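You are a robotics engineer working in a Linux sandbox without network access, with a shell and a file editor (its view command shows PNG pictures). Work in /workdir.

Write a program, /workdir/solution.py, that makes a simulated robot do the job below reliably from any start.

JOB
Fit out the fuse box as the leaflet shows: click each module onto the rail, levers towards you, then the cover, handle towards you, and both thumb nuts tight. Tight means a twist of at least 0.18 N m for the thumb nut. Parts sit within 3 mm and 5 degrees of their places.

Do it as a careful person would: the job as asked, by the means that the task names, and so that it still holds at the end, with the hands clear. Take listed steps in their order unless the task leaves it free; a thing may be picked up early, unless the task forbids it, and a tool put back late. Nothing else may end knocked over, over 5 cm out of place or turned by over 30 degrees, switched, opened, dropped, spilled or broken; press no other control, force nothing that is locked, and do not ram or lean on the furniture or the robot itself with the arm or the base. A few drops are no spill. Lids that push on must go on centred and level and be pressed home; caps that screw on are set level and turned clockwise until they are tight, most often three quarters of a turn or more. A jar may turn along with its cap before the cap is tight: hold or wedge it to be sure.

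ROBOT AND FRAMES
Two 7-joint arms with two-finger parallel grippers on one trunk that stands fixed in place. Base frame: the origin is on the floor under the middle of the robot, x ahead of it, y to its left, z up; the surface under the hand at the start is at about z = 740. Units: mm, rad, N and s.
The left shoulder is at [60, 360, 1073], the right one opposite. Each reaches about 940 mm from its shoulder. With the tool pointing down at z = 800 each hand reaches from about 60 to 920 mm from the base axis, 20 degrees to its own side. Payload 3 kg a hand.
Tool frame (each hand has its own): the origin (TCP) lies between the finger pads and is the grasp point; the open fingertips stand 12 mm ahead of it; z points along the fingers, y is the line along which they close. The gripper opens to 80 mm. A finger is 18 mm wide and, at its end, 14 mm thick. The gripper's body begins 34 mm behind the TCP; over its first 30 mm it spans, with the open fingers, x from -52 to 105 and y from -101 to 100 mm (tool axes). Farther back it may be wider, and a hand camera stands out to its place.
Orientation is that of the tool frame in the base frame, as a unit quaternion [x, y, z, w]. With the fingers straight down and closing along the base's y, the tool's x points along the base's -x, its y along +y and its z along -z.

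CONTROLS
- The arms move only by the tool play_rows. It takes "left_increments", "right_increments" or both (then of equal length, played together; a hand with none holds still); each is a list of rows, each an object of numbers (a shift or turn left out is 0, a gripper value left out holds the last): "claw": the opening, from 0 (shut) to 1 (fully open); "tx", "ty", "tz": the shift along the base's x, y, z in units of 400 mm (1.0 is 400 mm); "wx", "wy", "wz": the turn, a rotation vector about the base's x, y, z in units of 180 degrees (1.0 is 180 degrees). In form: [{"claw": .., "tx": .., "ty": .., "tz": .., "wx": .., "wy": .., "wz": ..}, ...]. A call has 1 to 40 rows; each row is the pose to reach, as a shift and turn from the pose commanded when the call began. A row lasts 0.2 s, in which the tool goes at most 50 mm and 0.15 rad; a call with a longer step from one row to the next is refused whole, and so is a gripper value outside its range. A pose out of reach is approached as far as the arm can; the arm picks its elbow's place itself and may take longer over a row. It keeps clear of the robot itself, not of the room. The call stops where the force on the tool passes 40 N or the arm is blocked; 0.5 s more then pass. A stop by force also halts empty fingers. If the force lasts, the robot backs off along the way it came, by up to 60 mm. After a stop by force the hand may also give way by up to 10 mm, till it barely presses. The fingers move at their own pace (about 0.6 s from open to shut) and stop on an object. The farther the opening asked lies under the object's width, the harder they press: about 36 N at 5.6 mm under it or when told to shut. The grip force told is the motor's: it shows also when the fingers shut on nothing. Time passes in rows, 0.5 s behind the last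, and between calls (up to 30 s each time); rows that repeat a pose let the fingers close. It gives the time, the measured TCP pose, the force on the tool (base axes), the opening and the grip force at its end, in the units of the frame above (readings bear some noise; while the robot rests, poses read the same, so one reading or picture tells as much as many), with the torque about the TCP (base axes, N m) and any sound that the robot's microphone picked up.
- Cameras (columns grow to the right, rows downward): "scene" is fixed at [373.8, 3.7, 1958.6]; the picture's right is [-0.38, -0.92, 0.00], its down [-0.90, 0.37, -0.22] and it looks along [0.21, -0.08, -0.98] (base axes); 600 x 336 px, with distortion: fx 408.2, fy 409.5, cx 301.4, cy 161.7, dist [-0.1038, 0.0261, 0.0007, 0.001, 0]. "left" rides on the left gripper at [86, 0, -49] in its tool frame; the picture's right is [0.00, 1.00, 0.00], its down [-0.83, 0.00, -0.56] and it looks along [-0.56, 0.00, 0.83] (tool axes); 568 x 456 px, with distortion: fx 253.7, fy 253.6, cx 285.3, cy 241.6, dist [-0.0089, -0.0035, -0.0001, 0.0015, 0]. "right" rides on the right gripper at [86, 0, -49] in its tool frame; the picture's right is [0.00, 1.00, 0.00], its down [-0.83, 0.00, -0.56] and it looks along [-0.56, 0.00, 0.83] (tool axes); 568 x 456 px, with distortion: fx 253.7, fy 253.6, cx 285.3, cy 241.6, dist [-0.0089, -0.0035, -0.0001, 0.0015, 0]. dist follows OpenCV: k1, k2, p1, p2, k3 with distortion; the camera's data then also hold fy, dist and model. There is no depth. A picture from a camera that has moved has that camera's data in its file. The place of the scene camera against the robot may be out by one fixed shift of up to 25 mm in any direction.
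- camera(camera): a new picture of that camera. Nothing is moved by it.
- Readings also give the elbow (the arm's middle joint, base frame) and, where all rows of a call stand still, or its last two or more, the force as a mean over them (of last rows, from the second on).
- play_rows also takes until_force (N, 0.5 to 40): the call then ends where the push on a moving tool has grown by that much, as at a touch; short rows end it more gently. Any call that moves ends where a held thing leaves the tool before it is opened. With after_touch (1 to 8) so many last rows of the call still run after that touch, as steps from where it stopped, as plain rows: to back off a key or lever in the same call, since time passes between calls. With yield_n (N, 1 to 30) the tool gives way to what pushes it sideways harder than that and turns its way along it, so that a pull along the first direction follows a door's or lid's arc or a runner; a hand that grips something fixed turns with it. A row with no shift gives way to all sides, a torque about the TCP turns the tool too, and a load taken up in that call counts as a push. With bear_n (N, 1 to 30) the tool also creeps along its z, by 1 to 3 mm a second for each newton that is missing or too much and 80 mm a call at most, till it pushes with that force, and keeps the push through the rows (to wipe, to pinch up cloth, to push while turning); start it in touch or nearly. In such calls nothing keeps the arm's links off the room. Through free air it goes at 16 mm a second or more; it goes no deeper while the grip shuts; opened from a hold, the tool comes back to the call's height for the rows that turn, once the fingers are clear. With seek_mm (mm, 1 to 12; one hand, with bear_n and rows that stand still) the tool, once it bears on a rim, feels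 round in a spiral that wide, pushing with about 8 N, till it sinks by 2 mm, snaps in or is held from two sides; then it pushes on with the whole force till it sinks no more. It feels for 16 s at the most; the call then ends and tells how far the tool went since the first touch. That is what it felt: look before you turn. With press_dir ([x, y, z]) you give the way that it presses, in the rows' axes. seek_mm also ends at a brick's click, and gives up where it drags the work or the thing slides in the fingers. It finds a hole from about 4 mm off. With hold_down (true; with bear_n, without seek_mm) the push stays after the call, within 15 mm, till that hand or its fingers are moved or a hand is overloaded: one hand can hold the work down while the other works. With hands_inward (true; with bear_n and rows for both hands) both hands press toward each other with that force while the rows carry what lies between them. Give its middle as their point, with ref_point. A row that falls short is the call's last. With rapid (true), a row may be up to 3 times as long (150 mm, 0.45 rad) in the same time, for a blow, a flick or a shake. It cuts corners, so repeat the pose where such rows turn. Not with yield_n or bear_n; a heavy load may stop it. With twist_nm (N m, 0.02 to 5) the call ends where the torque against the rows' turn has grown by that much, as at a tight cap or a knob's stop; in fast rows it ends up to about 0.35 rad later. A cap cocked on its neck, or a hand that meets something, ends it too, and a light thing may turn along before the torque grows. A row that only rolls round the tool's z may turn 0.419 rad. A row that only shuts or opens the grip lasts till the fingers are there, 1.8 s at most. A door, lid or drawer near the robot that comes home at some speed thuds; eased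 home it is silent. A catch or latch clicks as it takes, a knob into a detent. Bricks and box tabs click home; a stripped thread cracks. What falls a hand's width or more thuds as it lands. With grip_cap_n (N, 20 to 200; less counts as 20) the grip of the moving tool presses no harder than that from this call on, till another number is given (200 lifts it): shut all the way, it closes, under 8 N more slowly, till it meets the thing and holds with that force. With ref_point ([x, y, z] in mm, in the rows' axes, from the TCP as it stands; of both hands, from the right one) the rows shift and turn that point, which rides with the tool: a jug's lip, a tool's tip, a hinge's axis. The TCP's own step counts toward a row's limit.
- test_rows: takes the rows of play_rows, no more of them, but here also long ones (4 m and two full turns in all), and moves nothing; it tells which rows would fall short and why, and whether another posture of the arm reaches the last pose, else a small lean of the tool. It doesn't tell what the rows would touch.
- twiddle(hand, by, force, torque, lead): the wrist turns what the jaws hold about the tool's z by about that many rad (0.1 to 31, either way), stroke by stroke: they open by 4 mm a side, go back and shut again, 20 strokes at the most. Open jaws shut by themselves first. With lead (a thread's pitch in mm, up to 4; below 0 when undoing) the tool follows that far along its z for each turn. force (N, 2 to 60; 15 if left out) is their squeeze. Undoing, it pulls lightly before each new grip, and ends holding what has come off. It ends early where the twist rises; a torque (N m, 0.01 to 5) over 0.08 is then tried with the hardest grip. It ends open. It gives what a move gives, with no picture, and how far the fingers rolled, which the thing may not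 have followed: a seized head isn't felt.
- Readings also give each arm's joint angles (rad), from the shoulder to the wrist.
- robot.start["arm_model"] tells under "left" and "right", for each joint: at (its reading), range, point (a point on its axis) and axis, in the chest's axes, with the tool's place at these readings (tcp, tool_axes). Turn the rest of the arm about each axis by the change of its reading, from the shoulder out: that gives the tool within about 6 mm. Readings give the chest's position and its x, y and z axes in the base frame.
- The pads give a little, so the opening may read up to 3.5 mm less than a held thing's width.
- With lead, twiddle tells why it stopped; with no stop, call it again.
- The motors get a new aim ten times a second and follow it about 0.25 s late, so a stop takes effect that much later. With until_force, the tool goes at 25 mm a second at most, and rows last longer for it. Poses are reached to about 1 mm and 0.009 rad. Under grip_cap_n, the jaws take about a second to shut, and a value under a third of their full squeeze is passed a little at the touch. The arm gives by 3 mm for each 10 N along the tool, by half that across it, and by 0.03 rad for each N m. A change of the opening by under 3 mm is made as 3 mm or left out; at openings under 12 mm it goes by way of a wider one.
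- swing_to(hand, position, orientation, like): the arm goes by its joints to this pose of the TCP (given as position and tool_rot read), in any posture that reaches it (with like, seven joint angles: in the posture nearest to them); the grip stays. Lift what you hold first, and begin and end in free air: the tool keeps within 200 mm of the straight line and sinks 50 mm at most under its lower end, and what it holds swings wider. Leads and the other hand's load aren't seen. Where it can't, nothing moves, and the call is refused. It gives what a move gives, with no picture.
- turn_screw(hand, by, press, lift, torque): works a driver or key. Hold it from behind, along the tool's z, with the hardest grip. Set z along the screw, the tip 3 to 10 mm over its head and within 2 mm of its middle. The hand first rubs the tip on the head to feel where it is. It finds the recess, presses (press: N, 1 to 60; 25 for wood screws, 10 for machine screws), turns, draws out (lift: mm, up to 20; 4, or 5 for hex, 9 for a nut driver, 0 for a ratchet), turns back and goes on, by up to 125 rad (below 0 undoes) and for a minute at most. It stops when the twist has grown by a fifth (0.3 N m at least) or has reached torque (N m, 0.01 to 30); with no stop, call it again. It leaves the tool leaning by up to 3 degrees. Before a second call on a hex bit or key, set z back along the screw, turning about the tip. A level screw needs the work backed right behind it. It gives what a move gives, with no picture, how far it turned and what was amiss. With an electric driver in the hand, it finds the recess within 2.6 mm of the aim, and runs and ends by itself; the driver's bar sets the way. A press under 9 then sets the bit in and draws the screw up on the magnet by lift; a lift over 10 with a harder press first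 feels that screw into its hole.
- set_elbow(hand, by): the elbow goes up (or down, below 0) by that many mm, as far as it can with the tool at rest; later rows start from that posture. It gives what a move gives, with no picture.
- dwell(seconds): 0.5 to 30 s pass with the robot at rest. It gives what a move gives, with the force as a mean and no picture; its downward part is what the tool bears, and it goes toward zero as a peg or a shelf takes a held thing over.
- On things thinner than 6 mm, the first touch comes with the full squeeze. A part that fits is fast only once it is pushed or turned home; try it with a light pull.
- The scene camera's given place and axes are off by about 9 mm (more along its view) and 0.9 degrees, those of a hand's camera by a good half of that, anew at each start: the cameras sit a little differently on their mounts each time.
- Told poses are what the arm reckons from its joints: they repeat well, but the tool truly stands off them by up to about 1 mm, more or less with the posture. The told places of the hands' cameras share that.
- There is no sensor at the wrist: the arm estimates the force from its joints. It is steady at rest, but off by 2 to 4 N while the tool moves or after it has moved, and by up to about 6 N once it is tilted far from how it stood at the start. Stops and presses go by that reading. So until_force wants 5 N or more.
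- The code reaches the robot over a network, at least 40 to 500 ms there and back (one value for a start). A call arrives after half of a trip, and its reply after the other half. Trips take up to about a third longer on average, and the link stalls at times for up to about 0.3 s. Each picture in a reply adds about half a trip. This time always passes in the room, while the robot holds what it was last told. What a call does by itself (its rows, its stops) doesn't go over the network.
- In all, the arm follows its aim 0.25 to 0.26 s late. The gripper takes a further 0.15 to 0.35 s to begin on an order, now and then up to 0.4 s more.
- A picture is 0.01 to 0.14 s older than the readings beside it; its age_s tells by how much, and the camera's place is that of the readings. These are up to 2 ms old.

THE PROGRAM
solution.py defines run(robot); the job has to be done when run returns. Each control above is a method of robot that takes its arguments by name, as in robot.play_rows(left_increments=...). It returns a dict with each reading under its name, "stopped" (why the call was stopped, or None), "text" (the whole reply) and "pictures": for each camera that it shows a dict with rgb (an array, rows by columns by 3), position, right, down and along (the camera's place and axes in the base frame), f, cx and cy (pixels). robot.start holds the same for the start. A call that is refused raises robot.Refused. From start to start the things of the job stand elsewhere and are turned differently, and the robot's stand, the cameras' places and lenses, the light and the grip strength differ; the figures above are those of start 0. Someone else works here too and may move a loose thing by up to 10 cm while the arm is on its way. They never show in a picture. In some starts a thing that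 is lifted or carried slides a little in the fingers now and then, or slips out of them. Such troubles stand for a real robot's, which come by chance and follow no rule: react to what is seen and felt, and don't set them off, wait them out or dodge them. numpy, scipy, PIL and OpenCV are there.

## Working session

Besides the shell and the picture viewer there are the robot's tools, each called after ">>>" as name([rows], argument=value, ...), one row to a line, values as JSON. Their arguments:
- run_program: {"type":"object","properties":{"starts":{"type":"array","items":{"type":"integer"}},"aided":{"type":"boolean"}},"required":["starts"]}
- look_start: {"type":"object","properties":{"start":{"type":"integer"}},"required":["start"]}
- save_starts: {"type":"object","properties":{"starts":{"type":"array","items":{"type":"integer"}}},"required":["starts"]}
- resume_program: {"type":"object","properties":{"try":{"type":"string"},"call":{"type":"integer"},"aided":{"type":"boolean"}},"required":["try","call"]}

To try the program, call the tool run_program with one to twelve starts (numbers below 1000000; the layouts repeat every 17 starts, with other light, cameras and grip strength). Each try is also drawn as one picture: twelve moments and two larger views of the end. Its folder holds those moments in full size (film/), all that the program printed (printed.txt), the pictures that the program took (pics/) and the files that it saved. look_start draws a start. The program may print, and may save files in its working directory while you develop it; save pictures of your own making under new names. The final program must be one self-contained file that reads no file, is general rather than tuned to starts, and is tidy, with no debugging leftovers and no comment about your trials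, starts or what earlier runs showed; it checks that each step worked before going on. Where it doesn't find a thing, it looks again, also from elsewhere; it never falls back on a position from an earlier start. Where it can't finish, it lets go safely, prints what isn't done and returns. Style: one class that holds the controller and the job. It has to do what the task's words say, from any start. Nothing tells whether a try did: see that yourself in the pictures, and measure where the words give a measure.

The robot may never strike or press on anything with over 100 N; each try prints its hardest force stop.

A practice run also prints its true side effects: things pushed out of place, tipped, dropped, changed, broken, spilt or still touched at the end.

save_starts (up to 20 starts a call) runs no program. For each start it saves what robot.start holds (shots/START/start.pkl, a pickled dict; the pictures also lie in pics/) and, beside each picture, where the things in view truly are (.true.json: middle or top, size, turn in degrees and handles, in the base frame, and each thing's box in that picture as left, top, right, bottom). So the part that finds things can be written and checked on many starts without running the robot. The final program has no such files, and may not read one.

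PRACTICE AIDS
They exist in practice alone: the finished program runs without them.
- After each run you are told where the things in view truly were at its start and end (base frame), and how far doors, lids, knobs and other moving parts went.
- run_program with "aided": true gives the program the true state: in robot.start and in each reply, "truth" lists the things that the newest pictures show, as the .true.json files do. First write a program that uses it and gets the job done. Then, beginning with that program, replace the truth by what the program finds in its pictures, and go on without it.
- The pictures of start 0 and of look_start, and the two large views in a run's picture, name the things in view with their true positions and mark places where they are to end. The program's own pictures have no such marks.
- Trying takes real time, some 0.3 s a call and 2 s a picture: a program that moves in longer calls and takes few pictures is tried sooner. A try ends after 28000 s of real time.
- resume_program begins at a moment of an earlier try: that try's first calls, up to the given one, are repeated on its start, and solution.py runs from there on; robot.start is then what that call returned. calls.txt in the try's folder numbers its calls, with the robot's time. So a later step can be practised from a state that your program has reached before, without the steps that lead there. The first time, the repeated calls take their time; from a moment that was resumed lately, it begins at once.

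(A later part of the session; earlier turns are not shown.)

```bash
cd /workdir && ls && wc -l src/* && cat src/a_head.py
```

```text
dev
mk.sh
pics
runs
shots
solution.py
src
start0
  439 src/a_head.py
  403 src/b_vision.py
  479 src/c_job.py
   33 src/debug.py
 1354 total
"""Fits out the fuse box: nine modules onto the rail, then the cover, then two thumb nuts.

Units are mm, N and degrees unless a name says otherwise. A pose is a 4 x 4 matrix in the
base frame. Every part is a small model of boxes and cylinders, found and measured in the
hand cameras' pictures; the same models keep the hands clear of what stands about.
"""
import itertools
from types import SimpleNamespace as Record

import cv2
import numpy as np
from numpy.linalg import inv, norm
from scipy.spatial.transform import Rotation

TABLE = 740.0
CRUISE = TABLE + 180  # height of the TCP while a hand travels
AHEAD, LEFT, UP = np.eye(3)
SIDE = {"left": 1, "right": -1}

# Where the hands stand to look over the bench: x, y, z, turn and outward lean.
STATIONS = {
    "right": [(480, -520, 1000, 0, 10), (730, -500, 1000, 0, 5), (720, -200, 1000, 0, 5), (620, -140, 980, -80, 10),
              (480, -160, 1000, 0, 15), (620, -170, 980, 90, 10), (620, -480, 980, 90, 0)],
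    "left": [(480, 400, 1000, 0, 10), (740, 380, 1000, 0, 5), (720, 120, 1000, 0, 5), (620, 60, 980, 80, 10),
             (480, 80, 1000, 0, 15), (620, 100, 980, -90, 10), (620, 400, 980, -90, 0)],
}

# Module: (place along the rail, thickness, middle of its pocket in the holder).
MODULES = {
    "black": (18, 17, (-58, 0)), "purple": (0, 17, (58, -22)), "blue": (-18, 17, (-58, -84)),
    "orange": (-36, 17, (-58, 84)), "yellow": (-54, 17, (58, 22)), "green": (-72, 17, (-58, 42)),
    "blank": (-90, 17, (-58, -42)), "grey": (45, 35, (58, 75)), "red": (81, 35, (58, -75)),
}
# Nut: place of its stud along the case.
NUTS = {"first nut": 140, "second nut": -140}

# Colour: log(R/G) and log(B/G) with their tolerances, and the range of log brightness against the bench's.
PALETTE = {
    "table": (-0.18, 0.11, -0.13, 0.11, -1.1, 1.0), "white": (0.0, 0.11, 0.0, 0.11, -0.8, 2.0),
    "black": (-0.03, 0.11, 0.05, 0.12, -4.0, -0.3), "wood": (0.16, 0.12, -0.29, 0.17, -1.0, 1.0),
    "steel": (0.03, 0.11, -0.02, 0.11, -0.8, 0.2), "grey": (-0.03, 0.10, 0.055, 0.07, -1.0, 0.3),
    "red": (1.15, 0.60, -0.07, 0.30, -2.0, 2.0), "purple": (0.45, 0.30, 0.68, 0.40, -2.0, 2.0),
    "blue": (-0.50, 0.35, 0.58, 0.30, -2.0, 2.0), "orange": (0.57, 0.22, -0.92, 0.55, -2.0, 2.0),
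    "yellow": (0.15, 0.20, -1.55, 0.85, -2.0, 2.0), "green": (-0.73, 0.35, -0.58, 0.30, -2.0, 2.0),
    "hole": (0.0, 0.15, 0.0, 0.15, -4.0, -0.6), "sheen": (-0.03, 0.11, 0.05, 0.12, -4.0, 0.3),
}
COLOURS = list(PALETTE)


# ---------------------------------------------------------------------------- geometry

def pose(x=0.0, y=0.0, z=0.0, yaw=0.0, pitch=0.0, roll=0.0):
    """The pose at (x, y, z), turned about z, then about its own y, then about its own x."""
    return frame(Rotation.from_euler("ZYX", [yaw, pitch, roll], degrees=True).as_matrix(), [x, y, z])


def frame(axes, origin):
    out = np.eye(4)
    out[:3, :3], out[:3, 3] = axes, origin
    return out


def carry(at, points):
    """Points of a thing that stands at this pose, in the frame that the pose is given in."""
    return np.asarray(points, float) @ at[:3, :3].T + at[:3, 3]


def nudged(at, shift, spin=(0, 0, 0)):
    """A pose shifted, and turned about its origin by a rotation vector (rad), in base axes."""
    return frame(Rotation.from_rotvec(spin).as_matrix() @ at[:3, :3], at[:3, 3] + shift)


def offset(at, start):
    """The shift and rotation vector (rad) that lead from one pose to another."""
    spin = Rotation.from_matrix(at[:3, :3] @ start[:3, :3].T).as_rotvec()
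    return np.r_[at[:3, 3] - start[:3, 3], spin]


def heading(direction):
    return np.degrees(np.arctan2(direction[1], direction[0]))


def slant(direction):
    """Angle between a unit vector and straight up."""
    return np.degrees(np.arccos(np.clip(direction[2], -1, 1)))


def box(x, y, z, colour):
    """A box between these bounds; a single number stands for plus and minus itself."""
    spans = np.sort([s if np.ndim(s) else (-s, s) for s in (x, y, z)]).astype(float)
    return spans[:, 0], spans[:, 1], COLOURS.index(colour), False


def cylinder(x, y, radius, z, colour):
    return box((x - radius, x + radius), (y - radius, y + radius), z, colour)[:3] + (True,)


def shape(parts):
    low, high, colour, curved = (np.array(column) for column in zip(*parts))
    bounds = np.array([low.min(0), high.max(0)])
    return Record(low=low, high=high, colour=colour, curved=curved, bounds=bounds, middle=bounds.mean(0),
                  corners=np.array([c for a, b in zip(low, high) for c in itertools.product(*zip(a, b))]))


def spaced(length, step, margin):
    count = max(1, round((length - 2 * margin) / step))
    return (margin + (np.arange(count) + 0.5) * (length - 2 * margin) / count) / length


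def edge_samples(model, step):
    """Points on a model's edges, and the edges' directions."""
    points, tangents = [], []
    for low, high, curved in zip(model.low, model.high, model.curved):
        size = high - low
        ends = [(0, 1) if s > 0.3 else (1,) for s in size]
        if curved:
            for angle, top in itertools.product(spaced(np.pi * size[0], min(step, size[0] / 3), 0) * 2 * np.pi, ends[2]):
                points.append(low + size * [0.5 + np.cos(angle) / 2, 0.5 + np.sin(angle) / 2, top])
                tangents.append([-np.sin(angle), np.cos(angle), 0])
            continue
        for axis in np.flatnonzero(size > 4):
            for share in itertools.product(*[spaced(size[a], step, 1) if a == axis else ends[a] for a in range(3)]):
                points.append(low + size * share)
                tangents.append(np.eye(3)[axis])
    return np.array(points), np.array(tangents)


def skin_samples(model, step):
    """Points on a model's outside in random order, their normals and their colours.
    A normal's length is the point's weight: its area, with rare colours counting for more."""
    points, normals, colours = [], [], []
    for low, high, colour, curved in zip(model.low, model.high, model.colour, model.curved):
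        size = high - low
        for axis, end in itertools.product(range(3), (0, 1)):
            shares = list(itertools.product(*[[end] if a == axis else spaced(size[a], step, 0) for a in range(3)]))
            area = size.prod() / size[axis] / len(shares)
            for share in np.array(shares, float):
                normal, outward = np.eye(3)[axis] * (2 * end - 1), np.r_[2 * share[:2] - 1, 0]
                if curved:
                    share[:2] = 0.5 + outward[:2] / max(1.15, 1.15 * norm(outward)) / 2
                    normal = normal if axis == 2 else outward / norm(outward)
                point = low + size * share
                covered = ((point + 0.02 * normal > model.low) & (point + 0.02 * normal < model.high)).all(1).any()
                if area > step ** 2 / 6 and (curved or not covered):
                    points.append(point)
                    normals.append(normal * area)
                    colours.append(colour)
    normals, colours = np.array(normals), np.array(colours)
    areas = np.bincount(colours, norm(normals, axis=1))
    normals /= np.sqrt(areas[colours] * areas.sum())[:, None]
    order = np.random.default_rng(0).permutation(len(points))
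    return np.array(points)[order], normals[order], colours[order]


def slabs(low, high, origin, scales):
    """Where rays (given by their components' reciprocals) enter and leave boxes, for each axis."""
    a, b = (np.ascontiguousarray((bound - origin).T, np.float32)[..., None] * scales[:, None] for bound in (low, high))
    return np.minimum(a, b), np.maximum(a, b)


def cast(model, origin, rays):
    """The rays that meet a model: their numbers, and each hit's distance in ray lengths, colour and face."""
    scales = np.ascontiguousarray(1 / np.where(rays == 0, 1e-9, rays).T, np.float32)
    enter, leave = slabs(*model.bounds[:, None], origin, scales)
    near = np.flatnonzero(np.maximum(enter.max(0), 0) < leave.min(0))
    if not len(near):
        return near, near, near, near
    enter, leave = slabs(model.low, model.high, origin, scales.take(near, 1))
    flat = rays[near, :2]
    for i in np.flatnonzero(model.curved):
        radius = (model.high[i, 0] - model.low[i, 0]) / 2
        away = origin[:2] - model.low[i, :2] - radius
        a, b = (flat ** 2).sum(1) + 1e-9, flat @ away
        square = b * b - a * (away @ away - radius ** 2)
        root = np.sqrt(np.maximum(square, 0))
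        enter[:2, i], leave[:2, i] = np.where(square > 0, (-b - root) / a, np.inf), (root - b) / a
    hits = enter.max(0)
    hits[(hits > leave.min(0)) | (hits < 0)] = np.inf
    part, each = hits.argmin(0), np.arange(len(near))
    return near, hits[part, each], model.colour[part], enter[:, part, each].argmax(0)


def gap(model, at, other, other_at):
    """A lower bound on the distance between two models, taken as boxes; below 0 they overlap."""
    there = inv(at) @ other_at
    own, theirs = np.eye(3), there[:3, :3].T
    crossed = np.cross(own[:, None], theirs[None]).reshape(-1, 3)
    crossed = crossed[norm(crossed, axis=1) > 0.1]
    axes = np.vstack([own, theirs, crossed / norm(crossed, axis=1)[:, None]]).T
    middles = (model.low + model.high) / 2 @ axes, carry(there, (other.low + other.high) / 2) @ axes
    radii = (model.high - model.low) / 2 @ np.abs(axes), (other.high - other.low) / 2 @ np.abs(theirs @ axes)
    return (np.abs(middles[0][:, None] - middles[1]) - radii[0][:, None] - radii[1]).max(2).min()


# ------------------------------------------------------------------------------ models

def part_model(parts, step, anchor, anchor_colour, rests):
    """A model that can be looked for. The anchor is a point inside a patch of telling colour;
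    rests are the ways in which the thing can lie."""
    model = shape(parts)
    model.edges, model.skin = edge_samples(model, step / 3), skin_samples(model, step)
    model.anchor, model.anchor_colour, model.rests = np.array(anchor, float), COLOURS.index(anchor_colour), rests
    return model


def module_model(name):
    """Origin under the middle, x along the length with the lever towards -x, z up."""
    half, colour = MODULES[name][1] / 2, "white" if name == "blank" else name
    parts = [box(40, half, (6, 46), "white"), box((18, 40), half, (0, 6), "white"),
             box((-18, -40), half, (0, 6), "white"), box(22.5, half, (46, 68), colour)]
    if name != "blank":
        parts += [box((-15, -7.5), half - 2, (68, 75), colour), box((3, 19), half - 1.25, (68, 68.05), "white")]
    rests = [pose(), pose(roll=90), pose(roll=-90), pose(pitch=90), pose(pitch=-90), pose(roll=180)]
    anchor = ((0, 0, 34), "white") if name in ("blank", "black", "grey") else ((-8, 0, 60), colour)
    return part_model(parts, 9, *anchor, rests)


def case_model():
    """Origin under the middle of the board, x away from the front, y along the rail."""
    parts = [box(92, 180, (0, 13), "wood"), box(72, 160, (13, 17.5), "white"), box(17.3, 111, (17.5, 25), "steel")]
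    for s in (1, -1):
        parts += [box((69.3 * s, 72 * s), 160, (13, 65.5), "white"), box(72, (157.3 * s, 160 * s), (13, 65.5), "white"),
                  cylinder(0, 140 * s, 8, (17.5, 65.5), "white"), cylinder(0, 140 * s, 2.5, (65.5, 79), "steel"),
                  box((54, 66), (10 * s, 110 * s), (17.5, 35), "blue" if s > 0 else "green"),
                  box((56, 64), (13 * s, 107 * s), (35, 40), "wood")]
    for name, (y, thickness, _) in MODULES.items():
        half, colour = thickness / 2 - 2, "white" if name == "blank" else name
        parts += [box(9.7, (y - half, y + half), (25, 25.05), colour),
                  box((42.5, 51), (y - half, y + half), (17.5, 17.55), colour)]
    return part_model(parts, 16, (0, 81, 25), "red", [pose()])


def cover_model():
    """Origin under the middle, axes as those of the case when it is on."""
    parts = [box((-58.5, -44.5), 40, (9, 29.5), "sheen")]
    for s in (1, -1):
        parts += [box((23.3 * s, 76.5 * s), 164.5, (6, 9), "white"), box(23.3, (100 * s, 164.5 * s), (6, 9), "white"),
                  box((73.5 * s, 76.5 * s), 164.5, (0, 6), "white"), box(76.5, (161.5 * s, 164.5 * s), (0, 6), "white"),
                  cylinder(0, 140 * s, 4, (9, 9.05), "hole")]
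    return part_model(parts, 14, (50, 0, 8), "white", [pose()])


def holder_model():
    parts = [box(108, 103, (0, 6), "black")]
    for _, thickness, (x, y) in MODULES.values():
        half = thickness / 2 + 1
        for s in (1, -1):
            parts += [box((x - 44, x + 44), (y + half * s, y + (half + 3) * s), (6, 24), "black"),
                      box((x + 41 * s, x + 44 * s), (y - half, y + half), (6, 24), "black")]
    return part_model(parts, 18, (0, 0, 3), "black", [pose()])


def hand_model(opening, margin=0.0, berth=0.0):
    """Fingers (grown by margin), body, camera and wrist (grown by berth), in the tool frame."""
    parts = [box(30, 103, (-126, -34), "white"), box((30, 108), 28, (-80, -34), "black"),
             box((-52, -30), 25, (-95, -52), "white"), box(55, 55, (-165, -126), "white"), box(70, 70, (-280, -165), "white")]
    parts = [(low - berth, high + berth, *rest) for low, high, *rest in parts]
    for s in (1, -1):
        pad = opening / 2
        parts += [box(9 + margin, ((pad - margin) * s, (pad + 15 + margin) * s), (-7, 12 + margin), "black"),
                  box(10.5 + margin, ((pad + 2 - margin) * s, (pad + 21 + margin) * s), (-17, -7), "white"),
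                  box(10.5 + margin, ((pad + 2 - margin) * s, (pad + 27 + margin) * s), (-34, -17), "white")]
    return shape(parts)


def nut_model():
    parts = [cylinder(0, 0, 12.8, (0, 17), "black"), cylinder(0, 0, 3.2, (-0.05, 17.05), "hole")]
    return part_model(parts, 5, (0, 0, 9), "black", [pose(), pose(roll=90)])


def leaflet_model():
    """A wedge, in the axes of its sloping face, with the origin in the middle of its front edge."""
    parts = [box((0, depth), 210, (0, height), "white") for depth, height in ((25, 306), (80, 235), (140, 160))]
    model = part_model(parts, 30, (2, 0, 14), "white", [pose(pitch=30)])
    model.edges = edge_samples(shape([box((0, 0.1), 210, (0, 306), "white")]), 10)
    return model


MODELS = {**{name: module_model(name) for name in MODULES}, **{name: nut_model() for name in NUTS},
          "case": case_model(), "cover": cover_model(), "holder": holder_model(), "leaflet": leaflet_model()}
BENCH = shape([box(2000, 2000, (-500, 0), "table")])

# Where each part belongs, against the case, and the turns after which it is the same as before.
HOMES = {**{name: pose(0, y, 19) for name, (y, _, _) in MODULES.items()}, "cover": pose(0, 0, 59.5),
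         **{name: pose(0, y, 68.5) for name, y in NUTS.items()}}
ALIKE = {**{name: [pose()] for name in HOMES}, "blank": [pose(), pose(yaw=180)],
         **{name: [pose(yaw=yaw) @ over for yaw in range(0, 360, 30) for over in (pose(), pose(z=17, roll=180))] for name in NUTS}}


def misfit(name, at, other_at):
    """How far the corners of a thing stand apart at two poses."""
    corners = MODELS[name].corners
    return norm(carry(at, corners) - carry(other_at, corners), axis=1).max()


# ------------------------------------------------------------------- grasps and postures

def pinches(name):
    """Ways to pinch a part: the point between the pads' middles, the closing line, the fingers' direction,
    the width, the play of the open fingers, a toll for awkwardness, and whether it can be fitted from there."""
    for degrees in (0, *range(12, 180, 13), *range(-12, -180, -13), 180):
        s, c = np.sin(np.radians(degrees)), np.cos(np.radians(degrees))
        pad = 9 * (abs(s) + abs(c))  # half the extent of a pad turned like this
        if name in MODULES:
            thickness = MODULES[name][1]
            for aside in (0, 3, -3, 5, -5):
                yield (0, aside, 49 + pad), AHEAD, (0, s, -c), 45, 13, abs(aside) / 50, abs(degrees) < 15 and abs(aside) < 4
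            if 90 < abs(degrees) < 135:  # over the shoulder from behind, just under the side face
                yield (0, -np.sign(s) * (thickness / 2 - 3), 46 + (12 + 3 * abs(c)) / abs(s)), AHEAD, (0, s, -c), 45, 13, 1.5, False
                for end in (1, -1):  # by one foot, a finger in the groove
                    yield (29 * end, -np.sign(s) * (thickness / 2 - 6), 4.4 - pad), AHEAD, (0, s, -c), 22, 10, 5, False
            for x, z in ((10, 58), (-10, 58), (28, 33), (-28, 33), (0, 28)):
                yield (x, 0, z), LEFT, (s, 0, -c), thickness, 9, 0.8, False
            for end, aside in itertools.product((1, -1), (0, 5, -5)):
                yield (end * (24.5 + pad), aside, 23), UP, (c, s, 0), 46, 13, 1.2, False
        elif name == "cover":
            for y in (0, 20, -20):
                yield (-51.5, y, 12 + pad), AHEAD, (0, s, -c), 14, 9, abs(y) / 20, abs(degrees) < 30
        else:
            for turn in (pose(yaw=yaw)[:3, :3] for yaw in range(0, 360, 30)):
                way = turn @ (s, 0, -c)
                yield 8.5 * UP - (3.2 + 7 * abs(s * c) / 0.5) * way, turn @ LEFT, way, 25, 15, 0, degrees % 180 == 0


def grasps_of(name):
    """Those pinches that the open hand can make without touching the part, with its camera on either side."""
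    grasps = []
    for point, closing, way, width, play, toll, final in pinches(name):
        for sign in (1, -1) if name not in NUTS else (1,):
            grip = frame(np.c_[np.cross(sign * closing, way), sign * closing, way], point - 3 * np.array(way))
            hand = hand_model(width + play, berth=2)
            if all(gap(hand, grip @ pose(z=-back), MODELS[name], np.eye(4)) > 1.5 for back in (0, 15, 30)):
                grasps.append(Record(grip=grip, width=width, opening=width + play, toll=toll, final=final))
    return grasps


def unit(vectors):
    return vectors / (norm(vectors, axis=-1, keepdims=True) + 1e-9)


def dot(a, b):
    return (a * b).sum(-1, keepdims=True)


def posture(hand, tools):
    """An arm, elbow up, at these tool poses: the wrist's distance from the shoulder, the bend of the wrist
    (below 0 it is bent backwards) and the last joint's angle from the middle of its range."""
    along = tools[..., :3, 2]
    flange = tools[..., :3, 3] - 207 * along - [60, 360 * SIDE[hand], 1073]
    forearm = unit(flange)
    outward = unit(forearm - dot(forearm, along) * along)
    for _ in range(3):
        wrist = flange - 88 * outward
        stretch = norm(wrist, axis=-1, keepdims=True)
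        dip = np.arccos(np.clip((stretch ** 2 + 393 ** 2 - 327 ** 2) / (2 * 393 * stretch), -1, 1)) + 0.21
        forearm = np.cos(dip) * unit(wrist) + np.sin(dip) * unit(wrist[..., 2:] * wrist / stretch ** 2 - UP)
        across = unit(forearm - dot(forearm, along) * along)
        outward = np.where(dot(across, outward) < -0.5, -across, across)
    twist = np.arctan2(dot(tools[..., :3, 0], np.cross(along, outward)), -dot(tools[..., :3, 0], outward))
    return (stretch[..., 0], np.degrees(np.arctan2(dot(forearm, outward), dot(forearm, along)))[..., 0],
            (SIDE[hand] * np.degrees(twist[..., 0]) + 45 + 180) % 360 - 180)


def lean_of(tools):
    return np.degrees(np.arccos(np.clip(-tools[..., 2, 2], -1, 1)))


def effort(hand, tools):
    """How awkward these tool poses are for an arm; endless where it can't take them."""
    stretch, bend, roll = posture(hand, tools)
    lean = lean_of(tools)
    excesses = [lean / 50, (stretch - 660) / 32, (stretch - 700) / 6, (400 - stretch) / 80, (np.abs(roll) - 120) / 30,
                (15 - bend) / 15, (bend - 125) / 25]
    cost = (np.maximum(excesses, 0) ** 2).sum(0)
    return np.where((lean < 83) & (stretch < 717) & (stretch > 300) & (np.abs(roll) < 160) & (bend > -10), cost, np.inf)


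def stance(at):
    """A tool pose as x, y, z, its turn about the vertical and then its lean (rad) about its own x and y."""
    axis = np.cross(-UP, at[:3, 2])
    lean = unit(axis) * np.radians(lean_of(at))
    plumb = Rotation.from_rotvec(-lean).as_matrix() @ at[:3, :3]
    return np.r_[at[:3, 3], np.radians(heading(-plumb[:, 0])), (lean @ plumb)[:2]]


def tool_poses(stances):
    """The reverse of stance, for many at once."""
    turns = (Rotation.from_rotvec(stances[:, 3:4] * UP) * Rotation.from_rotvec(np.pi * LEFT)
             * Rotation.from_rotvec(np.c_[stances[:, 4:], np.zeros(len(stances))]))
    return np.array([frame(axes, each[:3]) for axes, each in zip(turns.as_matrix(), stances)])


def course(hand, stops, step, turn_step):
    """Tool poses that lead straight from stop to stop, turning the way round that the wrist can go."""
    poses = []
    for start, end in itertools.pairwise(map(stance, stops)):
        short = end - start
        short[3] = (short[3] + np.pi) % (2 * np.pi) - np.pi
        long = short - np.eye(6)[3] * np.copysign(2 * np.pi, short[3])
        shares = np.linspace(0, 1, 25)[:, None]
        jumps = [np.abs(np.diff(posture(hand, tool_poses(start + shares * way))[2])).max() for way in (short, long)]
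        change = long if jumps[0] > 270 > jumps[1] and abs(short[3]) > 0.2 else short
        count = int(np.ceil(max(norm(change[:3]) / step, (abs(change[3]) + norm(change[4:])) / turn_step, 0.01)))
        poses += list(tool_poses(start + np.arange(1, count + 1)[:, None] / count * change))
    return poses


def raised(at, height=CRUISE):
    return nudged(at, max(height - at[2, 3], 0) * UP)


def flight(start, end):
    """The stops of a hand that travels: up, across and down. A hand that leans far goes across upright."""
    plumb = [raised(tool_poses(np.r_[at[:3, 3] - 207 * (at[:3, 2] + UP), stance(at)[3], 0, 0][None])[0])
             for at in (start, end) if lean_of(at) > 35]
    return [raised(start), *plumb, raised(end), end]


def cheapest_chain(cost, is_home, direct):
    """The cheapest way to get a part from place 0 to a home, given the cost of each hold (columns) at each
    place (rows): as the (place, hold) pairs where it is taken and left. With direct it may go in one leg."""
    ahead = np.where(is_home, 0, np.inf)
    for _ in range(3):
        held = (cost + ahead[:, None]).min(0)
        ahead = np.where(is_home, 0, (cost + held).min(1) + 2.5)
        ahead[0] = np.inf
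    chain, place = [], 0
    while not is_home[place] and len(chain) < 10:
        legs = cost + np.where(is_home & (not direct and not chain), np.inf, ahead)[:, None]
        hold = (cost[place] + legs.min(0)).argmin()
        chain += [(place, hold), (legs[:, hold].argmin(), hold)]
        if np.isinf(cost[chain[-2]] + legs[chain[-1]]):
            return None
        place = chain[-1][0]
    return chain


class Setback(Exception):
    """A step didn't work out as it should have."""
```

```bash
cd /workdir && cat src/b_vision.py
```

```text
# ---------------------------------------------------------------------------- pictures

def project(lens, points):
    """Pixels (column, row) of points given in the camera's frame."""
    depth = np.maximum(points[..., 2], 1.0)
    x, y = points[..., 0] / depth, points[..., 1] / depth
    k1, k2, p1, p2 = (float(k) for k in lens["dist"][:4])
    square = np.minimum(x * x + y * y, 4)
    gain = 1 + (k1 + k2 * square) * square
    return np.stack([lens["f"] * (x * gain + 2 * p1 * x * y + p2 * (square + 2 * x * x)) + lens["cx"],
                     lens["fy"] * (y * gain + 2 * p2 * x * y + p1 * (square + 2 * y * y)) + lens["cy"]], -1)


def coarse_rays(lens):
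    """The rays, in the camera's frame, of every second pixel of every second row."""
    pixels = np.mgrid[:len(lens["rgb"]):2, :len(lens["rgb"][0]):2][::-1].reshape(2, -1).T.astype(float)
    matrix = np.array([[lens["f"], 0, lens["cx"]], [0, lens["fy"], lens["cy"]], [0, 0, 1]])
    flat = cv2.undistortPoints(pixels[:, None].copy(), matrix, np.array(lens["dist"], float))[:, 0]
    return np.c_[flat, np.ones(len(flat))]


def coarse_index(view, points):
    """Which of those coarse pixels show these points of the camera's frame, and whether any does."""
    rows, columns = view.image[::2, ::2].shape[:2]
    u, v = np.moveaxis(np.rint(project(view.lens, points) / 2).astype(int), -1, 0)
    inside = (u >= 0) & (u < columns) & (v >= 0) & (v < rows) & (points[..., 2] > 20)
    return (v * columns + u) * inside, inside


def likeness(view, bench_colour):
    """How well each coarse pixel goes with each colour of the palette, from 0 to 1."""
    balance = 115 * np.array([0.82, 1, 0.87]) / bench_colour
    red, green, blue = np.log((view.image[::2, ::2].reshape(-1, 3) * balance + 8) / 123).T
    light = np.maximum(np.maximum(red, green), blue)
    out = []
    for a, a_span, b, b_span, darkest, brightest in PALETTE.values():
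        hue = ((red - green - a) / a_span) ** 2 + ((blue - green - b) / b_span) ** 2
        hue = hue / (1 + 6 * np.maximum(-0.7 - light, 0) * (brightest < 0))  # the darkest pixels have no sure hue
        out.append(1 / (1 + hue ** 2) / (1 + np.exp(6 * np.maximum(darkest - light, light - brightest))))
    return np.array(out, np.float32)


def support(matches):
    """The share of a model's plainly visible edges that the pictures bear out."""
    hits = sum(np.sum(m.bold * (m.miss < m.allowed)) for m in matches)
    return hits / (sum(np.sum(m.bold) for m in matches) + 4)


def lowest(name, at):
    return carry(at, MODELS[name].corners)[:, 2].min() if name != "leaflet" else at[2, 3]


def middle(name, at):
    return carry(at, MODELS[name].middle)


def levelled(at):
    """The pose with the axis that is nearest to upright made quite upright."""
    axis = at[:3, np.abs(at[2, :3]).argmax()]
    spin = np.cross(axis * np.sign(axis[2]), UP)
    return nudged(at, 0, spin * np.arcsin(norm(spin)) / (norm(spin) + 1e-12))


class FuseBoxJob:
    def __init__(self, robot):
        self.robot = robot
        self.readings = robot.start
        self.random = np.random.default_rng(0)
        self.where = {}  # thing: its pose
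        self.mount = {}  # hand: its camera's pose against the TCP and the camera's told axes
        self.bench_colour = {}  # hand: the bench as its camera shows it
        self.bench = None  # outline of the bench top
        self.hand = None  # the hand at work; the other one waits aside
        self.load = None  # what that hand holds, and how
        self.fitted = {}  # part that is in its place: its pose against the case
        self.shunned = []  # hands and tool poses that didn't work out
        self.grasps = {}  # part: the ways to hold it

    # ------------------------------------------------------------------------- seeing

    def view_of(self, hand, picture, readings):
        axes = Rotation.from_matrix(np.c_[picture["right"], picture["down"], picture["along"]]).as_matrix()
        tool = frame(Rotation.from_quat(readings[hand + "_tool_rot"]).as_matrix(), readings[hand + "_position"])
        self.mount.setdefault(hand, frame(np.eye(3), (picture["position"] - tool[:3, 3]) @ axes))
        image = cv2.GaussianBlur(np.asarray(picture["rgb"], np.float32), (0, 0), 0.6)
        return Record(hand=hand, lens=picture, image=image, tool=tool, told=frame(axes, tool[:3, 3]), wobble=np.eye(4),
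                      fingers=hand_model(readings[hand + "_grip_width"], 1.5), rays=None, colours=None)

    def eye(self, view):
        """The pose of the camera that took a view."""
        return view.told @ self.mount[view.hand] @ view.wobble

    def trace(self, view, rays):
        """What rays from a view's camera meet: distance in ray lengths, colour (-1: the hand) and face."""
        eye = self.eye(view)
        reach = (TABLE - 2 - eye[2, 3]) / np.minimum(rays @ eye[2, :3], -1e-3)
        colour, face = np.zeros(len(rays), int), np.zeros(len(rays), int)
        for name, at in list(self.where.items()) + [(None, view.tool)]:
            local = inv(at) @ eye
            which, far, tint, side = cast(MODELS[name] if name else view.fingers, local[:3, 3], rays @ local[:3, :3].T)
            nearer = far < reach[which]
            which = which[nearer]
            reach[which], colour[which], face[which] = far[nearer], tint[nearer] if name else -1, side[nearer]
        return reach, colour, face

    def on_bench(self, points, margin=0.0):
        """Whether points lie over the bench top, at least this far from its edge."""
        along = np.roll(self.bench, -1, 0) - self.bench
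        inward = along[:, ::-1] * [-1, 1] / norm(along, axis=1)[:, None]
        return (np.asarray(points)[..., :2] @ inward.T - (self.bench * inward).sum(1) > margin).all(-1)

    def learn_bench(self, views):
        """Takes the bench's colour in each camera, and its outline, from the first views."""
        cells = np.mgrid[150:1300:10, -1100:1100:10, TABLE:TABLE + 1][..., 0].transpose(1, 2, 0)
        ahead = (np.abs(cells[..., 0] - 600) < 250) & (np.abs(cells[..., 1]) < 500)
        shown = [coarse_index(view, carry(inv(self.eye(view)), cells)) for view in views]
        for hand in SIDE:
            pixels = np.vstack([view.image[::2, ::2].reshape(-1, 3)[index[inside & ahead]]
                                for view, (index, inside) in zip(views, shown) if view.hand == hand])
            tint = np.log(pixels + 8) @ [-1, 2, -1]
            self.bench_colour[hand] = np.median(pixels[(tint > np.percentile(tint, 60)) & (tint < np.percentile(tint, 90))], 0)
        votes = sum((likeness(view, self.bench_colour[view.hand])[0][index] - 0.4) * inside
                    for view, (index, inside) in zip(views, shown))
        top = cv2.morphologyEx((votes > 0.2).astype(np.uint8), cv2.MORPH_OPEN, np.ones((5, 5), np.uint8))
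        hull = cv2.convexHull(cells[top > 0][:, :2].astype(np.float32))
        self.bench = cv2.approxPolyDP(hull, 8, True)[:, 0].astype(float)

    def match_edges(self, view, name, span):
        """Pairs a thing's visible edges with the nearest edges of the picture, up to span pixels off."""
        points, tangents = MODELS[name].edges
        local = inv(self.eye(view)) @ self.where[name]
        seen = carry(local, points)
        pixels = project(view.lens, seen)
        along = project(view.lens, carry(local, points + tangents)) - pixels
        scale = seen[:, 2] / view.lens["f"]
        keep = np.flatnonzero((scale > 0.1) & (norm(along, axis=1) * scale > 0.25) & (pixels > 6).all(1)
                              & (pixels < np.array(view.image.shape[1::-1]) - 7).all(1))
        if len(keep) < 5:
            return None
        along = along / (norm(along, axis=1)[:, None] + 1e-9)
        across = along[:, ::-1] * [-1, 1]
        beside = np.c_[across * scale[:, None], np.zeros(len(seen))][keep]
        rays = seen[keep] + np.array([-2.2, -0.4, 0.4, 2.2])[:, None, None] * beside
        reach, colour, face = (a.reshape(4, -1) for a in self.trace(view, rays.reshape(-1, 3)))
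        surface = colour * 3 + face
        clean = ((np.abs(reach[1:3].min(0) - 1) * norm(seen[keep], axis=1) < 2.5) & (colour >= 0).all(0)
                 & (surface[0] == surface[1]) & (surface[1] != surface[2]) & (surface[2] == surface[3]))
        keep, bold = keep[clean], (colour[1] != colour[2])[clean]
        if not len(keep):
            return None
        pixels, along, across = pixels[keep], along[keep], across[keep]
        steps = np.arange(-span - 1.25, span + 1.3, 0.25)
        line = pixels[:, None] + steps[:, None] * across[:, None]
        profile = sum(cv2.remap(view.image, (line + k * along[:, None]).astype(np.float32), None, cv2.INTER_LINEAR,
                                borderMode=cv2.BORDER_REPLICATE) for k in (-1, 0, 1)) / 3
        slope = norm(profile[:, 8:] - profile[:, :-8], axis=2) * np.sqrt(30 / (profile.mean((1, 2)) + 15))[:, None]
        before, at, after, steps = slope[:, :-2], slope[:, 1:-1], slope[:, 2:], steps[5:-5]
        merit = ((at >= before) & (at > after) & (at > 4)) * np.minimum(at, 25) * np.exp(-(steps / span) ** 2)
        best = np.arange(len(keep)), merit.argmax(1)
        bend = np.minimum(before[best] - 2 * at[best] + after[best], -1e-6)
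        miss = steps[best[1]] + np.clip((before[best] - after[best]) / bend / 8, -0.25, 0.25)
        weight = (merit[best] > 0) * np.minimum(at[best], 20) / 20
        return Record(view=view, name=name, points=points[keep], target=pixels + miss[:, None] * across, across=across,
                      weight=weight, bold=bold, miss=np.where(weight > 0, np.abs(miss), np.inf), allowed=0.8 + 0.3 / scale[keep])

    def adjust(self, matches, priors, scale):
        """Least squares on edge matches, in which misses of well over scale pixels count for little.

        priors maps what is free to (expected pose, axes, six deviations along and about them): a thing
        by its name, a camera's mount by its hand, and the arm's own error in one view by that view's id."""
        slots = {key: slice(6 * i, 6 * i + 6) for i, key in enumerate(priors)}
        views = {id(m.view): m.view for m in matches}
        for _ in range(4):
            normal, gradient = np.zeros((6 * len(slots),) * 2), np.zeros(6 * len(slots))
            for m in matches:
                eye, at = self.eye(m.view), self.where[m.name]
                seen = carry(inv(eye) @ at, m.points)
                error = ((project(m.view.lens, seen) - m.target) * m.across).sum(1)
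                pull = np.c_[m.across, -(m.across * seen[:, :2]).sum(1) / seen[:, 2]] * (m.view.lens["f"] / seen[:, 2:])
                push = pull @ eye[:3, :3].T
                by_camera = -np.c_[pull, np.cross(seen, pull)]
                by_thing = np.c_[push, np.cross(m.points @ at[:3, :3].T, push)]
                blocks = [(slots[key], rows) for key, rows in
                          ((m.name, by_thing), (m.view.hand, by_camera), (id(m.view), by_camera)) if key in slots]
                weight = m.weight ** 2 / (1 + (error / scale) ** 2)
                for a, rows in blocks:
                    gradient[a] += rows.T @ (weight * error)
                    for b, columns in blocks:
                        normal[a, b] += (rows.T * weight) @ columns
            current = {**self.where, **self.mount, **{key: view.wobble for key, view in views.items()}}
            for key, (expected, axes, deviations) in priors.items():
                root = np.kron(np.eye(2), axes.T) / np.array(deviations)[:, None]
                normal[slots[key], slots[key]] += root.T @ root
                gradient[slots[key]] += root.T @ root @ offset(current.get(key, expected), expected)
            step = -np.linalg.solve(normal, gradient)
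            for key, slot in slots.items():
                moved = nudged(current.get(key, np.eye(4)), step[slot][:3], step[slot][3:])
                if key in views:
                    views[key].wobble = moved
                elif key in SIDE:
                    self.mount[key] = moved
                elif key in MODELS:
                    self.where[key] = moved

    def fit(self, views, priors, spans=(4, 3, 2)):
        """Fits whatever priors name to the edges in these views; returns the last matches."""
        for span in spans:
            matches = [m for view in views for name in priors if name in MODELS
                       for m in [self.match_edges(view, name, span)] if m]
            self.adjust(matches, priors, span / 4)
        return matches

    def loosely(self, name):
        """The prior of a thing that may lie in any way."""
        return self.where[name], np.eye(3), [5, 5, 5, 0.15, 0.15, 0.15]

    def resting(self, name, slack=0.1):
        """The prior of a thing that may have shifted, but lies as level and as high as it did."""
        return self.where[name], np.eye(3), [5, 5, slack, slack / 50, slack / 50, 0.15]

    def evidence(self, view):
        """What each colour would explain of a view beyond the things known, and how far off those are."""
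        if view.rays is None:
            view.rays, view.colours = coarse_rays(view.lens), likeness(view, self.bench_colour[view.hand])
        eye = self.eye(view)
        reach, colour, _ = self.trace(view, view.rays)
        beyond = (colour == 0) & ~self.on_bench(carry(eye, view.rays * reach[:, None]), 8)
        known = np.where(beyond, view.colours.max(0), view.colours[colour, np.arange(len(colour))])
        return Record(view=view, gain=2 * (view.colours - np.maximum(known, 0.5)), reach=reach.astype(np.float32))

    def appeal(self, name, poses, evidence, count):
        """How much of a thing's skin, at each of these poses, the pictures' colours speak for."""
        points, normals, colours = (a[:count] for a in MODELS[name].skin)
        total, shown = np.zeros(len(poses)), np.full(len(poses), 0.5)
        points, normals = points.astype(np.float32), normals.astype(np.float32)
        for each in evidence:
            local = (inv(self.eye(each.view)) @ poses).astype(np.float32)
            some = np.flatnonzero(coarse_index(each.view, local[:, :3, :3] @ MODELS[name].middle + local[:, :3, 3])[1]
                                  | (name not in MODULES))
            axes, origin = local[some, :3, :3], local[some, :3, 3]
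            seen = points @ axes.transpose(0, 2, 1) + origin[:, None]
            facing = -(np.einsum("nij,ni->nj", axes, origin) @ normals.T + (normals * points).sum(1))
            index, inside = coarse_index(each.view, seen)
            distance = norm(axes @ MODELS[name].middle + origin, axis=1)
            trust = np.minimum(1, (300 / distance) ** 2)
            weight = np.maximum(facing, 0) * inside * (trust / distance)[:, None]
            total[some] += (weight * (seen[..., 2] < each.reach[index] + 4) * each.gain[colours, index]).sum(1)
            shown[some] += inside.mean(1) * trust
        return total / shown / (norm(normals, axis=1).sum() / 4)

    def polish(self, name, at, evidence, spread, axes=np.eye(3)):
        """Climbs from a pose to where the colours fit best, by random trials that narrow down."""
        centred = frame(np.eye(3), MODELS[name].middle)
        for narrowing in 0.82 ** np.arange(9):
            steps = self.random.normal(size=(90, 6)) * spread * narrowing @ np.kron(np.eye(2), axes.T)
            poses = np.repeat((at @ centred)[None], len(steps), 0)
            poses[:, :3, :3] = Rotation.from_rotvec(steps[:, 3:]).as_matrix() @ at[:3, :3]
            poses[:, :3, 3] += steps[:, :3]
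            best = steps[np.argsort(-self.appeal(name, poses @ inv(centred), evidence, 400))[:8]].mean(0)
            at = nudged(at @ centred, best[:3], best[3:]) @ inv(centred)
        return at

    def proposals(self, name, evidence, near, levels, rests):
        """Rough poses of a thing, the likeliest first, each unlike the ones before it."""
        model = MODELS[name]
        cells = np.mgrid[200:1200:7, -1000:1000:7].reshape(2, -1).T
        cells = cells[self.on_bench(cells) & (True if near is None else norm(cells - near[:2], axis=1) < 220)]
        turns = np.array([pose(yaw=yaw) for yaw in range(0, 360, 15)])
        starts, gains = [], []
        for rest, level in itertools.product(rests, levels):
            height = TABLE + level - lowest(name, rest) + carry(rest, model.anchor)[2]
            spots = np.c_[cells, np.full(len(cells), height)]
            total, shown = 0, 0.5
            for each in evidence:
                seen = carry(inv(self.eye(each.view)), spots)
                index, inside = coarse_index(each.view, seen)
                inside &= seen[:, 2] < each.reach[index] + 15
                total, shown = total + inside * np.maximum(each.gain[model.anchor_colour, index], -0.5), shown + inside
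            gain = total / shown
            for i in np.argsort(-gain)[:900]:
                starts.append(frame(rest[:3, :3], spots[i] - carry(rest, model.anchor)))
                gains.append(gain[i])
        likely = np.flatnonzero(np.array(gains) > 0.5 * max(gains, default=0))
        if not len(likely):
            return
        starts = np.array(starts)[self.random.permutation(likely)[:900]]
        anchors = starts[:, :3, :3] @ model.anchor + starts[:, :3, 3]
        poses = np.repeat(starts[:, None], len(turns), 1)
        poses[..., :3, :3] = turns[:, :3, :3] @ poses[..., :3, :3]
        poses[..., :3, 3] = anchors[:, None] - poses[..., :3, :3] @ model.anchor
        poses = poses.reshape(-1, 4, 4)
        for count, kept in ((40, 1500), (400, 400)):
            poses = poses[np.argsort(-self.appeal(name, poses, evidence, count))[:kept]]
        taken = []
        while len(poses):
            yield poses[0]
            taken.append(middle(name, poses[0]))
            places = poses[:, :3] @ np.r_[model.middle, 1]
            turned = poses[:, :3, 2 if name in MODULES else 0] @ poses[0, :3, 2 if name in MODULES else 0] < 0.8
            turned |= np.abs(poses[:, :3, 0] @ poses[0, :3, 0]) < 0.8
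            crowded = (norm(places[:, None] - taken, axis=2) < 45).sum(1) >= 4
            poses = poses[(turned | (norm(places - taken[-1], axis=1) > 20)) & ~crowded]

    def settle(self, name, views):
        """Fits a thing freely; if it then lies nearly flat, fits it as lying quite flat. Returns the support."""
        if name in ("leaflet", "holder", "case"):
            spans = (20, 20, 12, 6, 3, 2) if name == "leaflet" else (6, 4, 3, 2)
            return support(self.fit(views, {name: self.resting(name)}, spans))
        matches = self.fit(views, {name: self.loosely(name)}, (4, 3, 2, 2))
        flat = levelled(self.where[name])
        if norm(offset(flat, self.where[name])[3:]) < (1.0 if name in NUTS else 0.045):
            height = lowest(name, flat) - TABLE
            self.where[name] = nudged(flat, -height * UP * (abs(height) < 3))
            matches = self.fit(views, {name: self.resting(name, 0.1 if abs(height) < 3 else 0.3)}, (2, 2))
        return support(matches)

    def judge(self, name, evidence):
        """Settles a thing as it is noted, a module also with its lever the other way; keeps the better."""
        edges = self.settle(name, [each.view for each in evidence])
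        ways = [self.where[name]] + ([self.where[name] @ pose(yaw=180)] if name in MODULES and name != "blank" else [])
        colours = self.appeal(name, np.array(ways), evidence, 2000)
        if colours.argmax():
            self.where[name] = ways[1]
            edges = self.settle(name, [each.view for each in evidence])
        return Record(at=self.where.pop(name), edges=edges, colours=colours.max())

    def hints(self, name):
        """Poses of a thing that follow from other things: modules in their pockets, and the holder round them."""
        if name in MODULES and "holder" in self.where:
            return [self.where["holder"] @ pose(*MODULES[name][2], 6)]
        standing = [other for other in MODULES if other in self.where and slant(self.where[other][:3, 2]) < 5
                    and abs(self.where[other][2, 3] - TABLE - 6) < 3]
        guesses = [levelled(self.where[other]) @ inv(pose(*MODULES[other][2])) for other in standing[:3] if name == "holder"]
        return [nudged(at, (TABLE - at[2, 3]) * UP) for at in guesses]

    def candidates(self, name, evidence, near, levels, hints):
        """Yields judged poses of a thing: first the hints, then what the colours suggest."""
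        model = MODELS[name]
        tilt = 0.1 if name in MODULES else 0.0
        spread = [7, 7, 30 * tilt, tilt, tilt, 0.12] if name != "leaflet" else [10, 40, 0, 0, 0, 0.05]
        groups = [] if not levels else [model.rests[:1], model.rests[1:]] if name in NUTS else [model.rests]
        proposed = (at for rests in groups for at in itertools.islice(self.proposals(name, evidence, near, levels, rests), 8))
        for count, rough in enumerate(itertools.chain(hints, proposed)):
            corners = carry(rough, model.corners)
            close = sorted(evidence, key=lambda each: norm(self.eye(each.view)[:3, 3] - corners.mean(0)))
            close = [each for each in close if coarse_index(each.view, carry(inv(self.eye(each.view)), corners))[1].mean() > 0.3][:6]
            self.where[name] = rough if count < len(hints) else self.polish(name, rough, close, spread)
            yield self.judge(name, close)

    def search(self, name, views, hints=(), near=None, levels=(0,)):
        """Looks for a thing in these views: at the hinted poses, then resting at these heights over the bench,
        anywhere or near a point. Notes its pose and returns whether it is there."""
        self.where.pop(name, None)
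        hints = [*hints, *self.hints(name)]
        least_edges, least_colours = (0.2 if name == "holder" else 0.55), (0.18 if name in NUTS else -0.1)
        best, merit = None, least_edges + 0.15
        for count, each in enumerate(self.candidates(name, [self.evidence(view) for view in views], near, levels, hints)):
            if DEBUG > 1: f = each; print("      cand", name, round(f.edges, 2), round(f.colours, 2), f.at[:3, 3], f.at[2, :3], round(heading(f.at[:3, 0])))
            score = each.edges + each.colours / 2 + 0.05 * (count < len(hints))
            if each.edges > least_edges and each.colours > least_colours and score > merit:
                best, merit = each, score
            if best and best.edges > 0.7 and merit > 0.9 and count != len(hints):
                break
        if best:
            if DEBUG: print("    found", name, round(best.edges, 2), round(best.colours, 2), best.at[:3, 3].round(1), best.at[2, :3].round(2), round(heading(best.at[:3, 0])), "of", count + 1)
            self.where[name] = best.at
        return bool(best)

    def calibrate(self, views):
        """Finds the case in each view by itself, then the camera mounts with which all views agree."""
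        evidence = [self.evidence(view) for view in views]
        rough = next(self.proposals("case", evidence, None, (0,), MODELS["case"].rests), None)
        if rough is None:
            return False
        rough = self.polish("case", rough, evidence, [8, 8, 0, 0, 0, 0.1])
        matches = []
        for each in evidence:
            if coarse_index(each.view, carry(inv(self.eye(each.view)) @ rough, MODELS["case"].corners))[1].mean() > 0.4:
                self.where["case"] = self.polish("case", rough, [each], [6, 6, 5, 0, 0, 0.02])
                own = self.fit([each.view], {"case": (self.where["case"], np.eye(3), [5, 5, 5, 0.01, 0.01, 0.05])}, (6, 4, 3, 2))
                if DEBUG: print("   cal", each.view.hand, round(support(own), 2), self.where["case"][:3, 3])
                matches += own if support(own) > 0.6 else []
        self.where["case"] = rough
        priors = {"case": self.resting("case"), **self.mount_priors()}
        for scale in (30, 3, 1):
            self.adjust(matches, priors, scale)
        matches = self.fit(views, priors, (3, 2))
        if all(support([m for m in matches if m.view.hand == hand]) > 0.55 for hand in SIDE):
            return True
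        del self.where["case"]
        return False

    def mount_priors(self):
        return {hand: (at, np.eye(3), [10, 10, 10, 0.02, 0.02, 0.02]) for hand, at in self.mount.items()}

    def refine_mounts(self, views):
        """Fits the mounts once more, together with all that is known and each view's small error of the arm."""
        priors = {name: self.resting(name, 0.05 if abs(lowest(name, at) - TABLE) < 0.5 else 1.0)
                  for name, at in self.where.items() if name in (*MODULES, "case", "cover")}
        priors.update({id(view): (np.eye(4), np.eye(3), [0.08] * 3 + [0.0002] * 3) for view in views})
        self.fit(views, {**priors, **self.mount_priors()}, (3, 2, 2))
```

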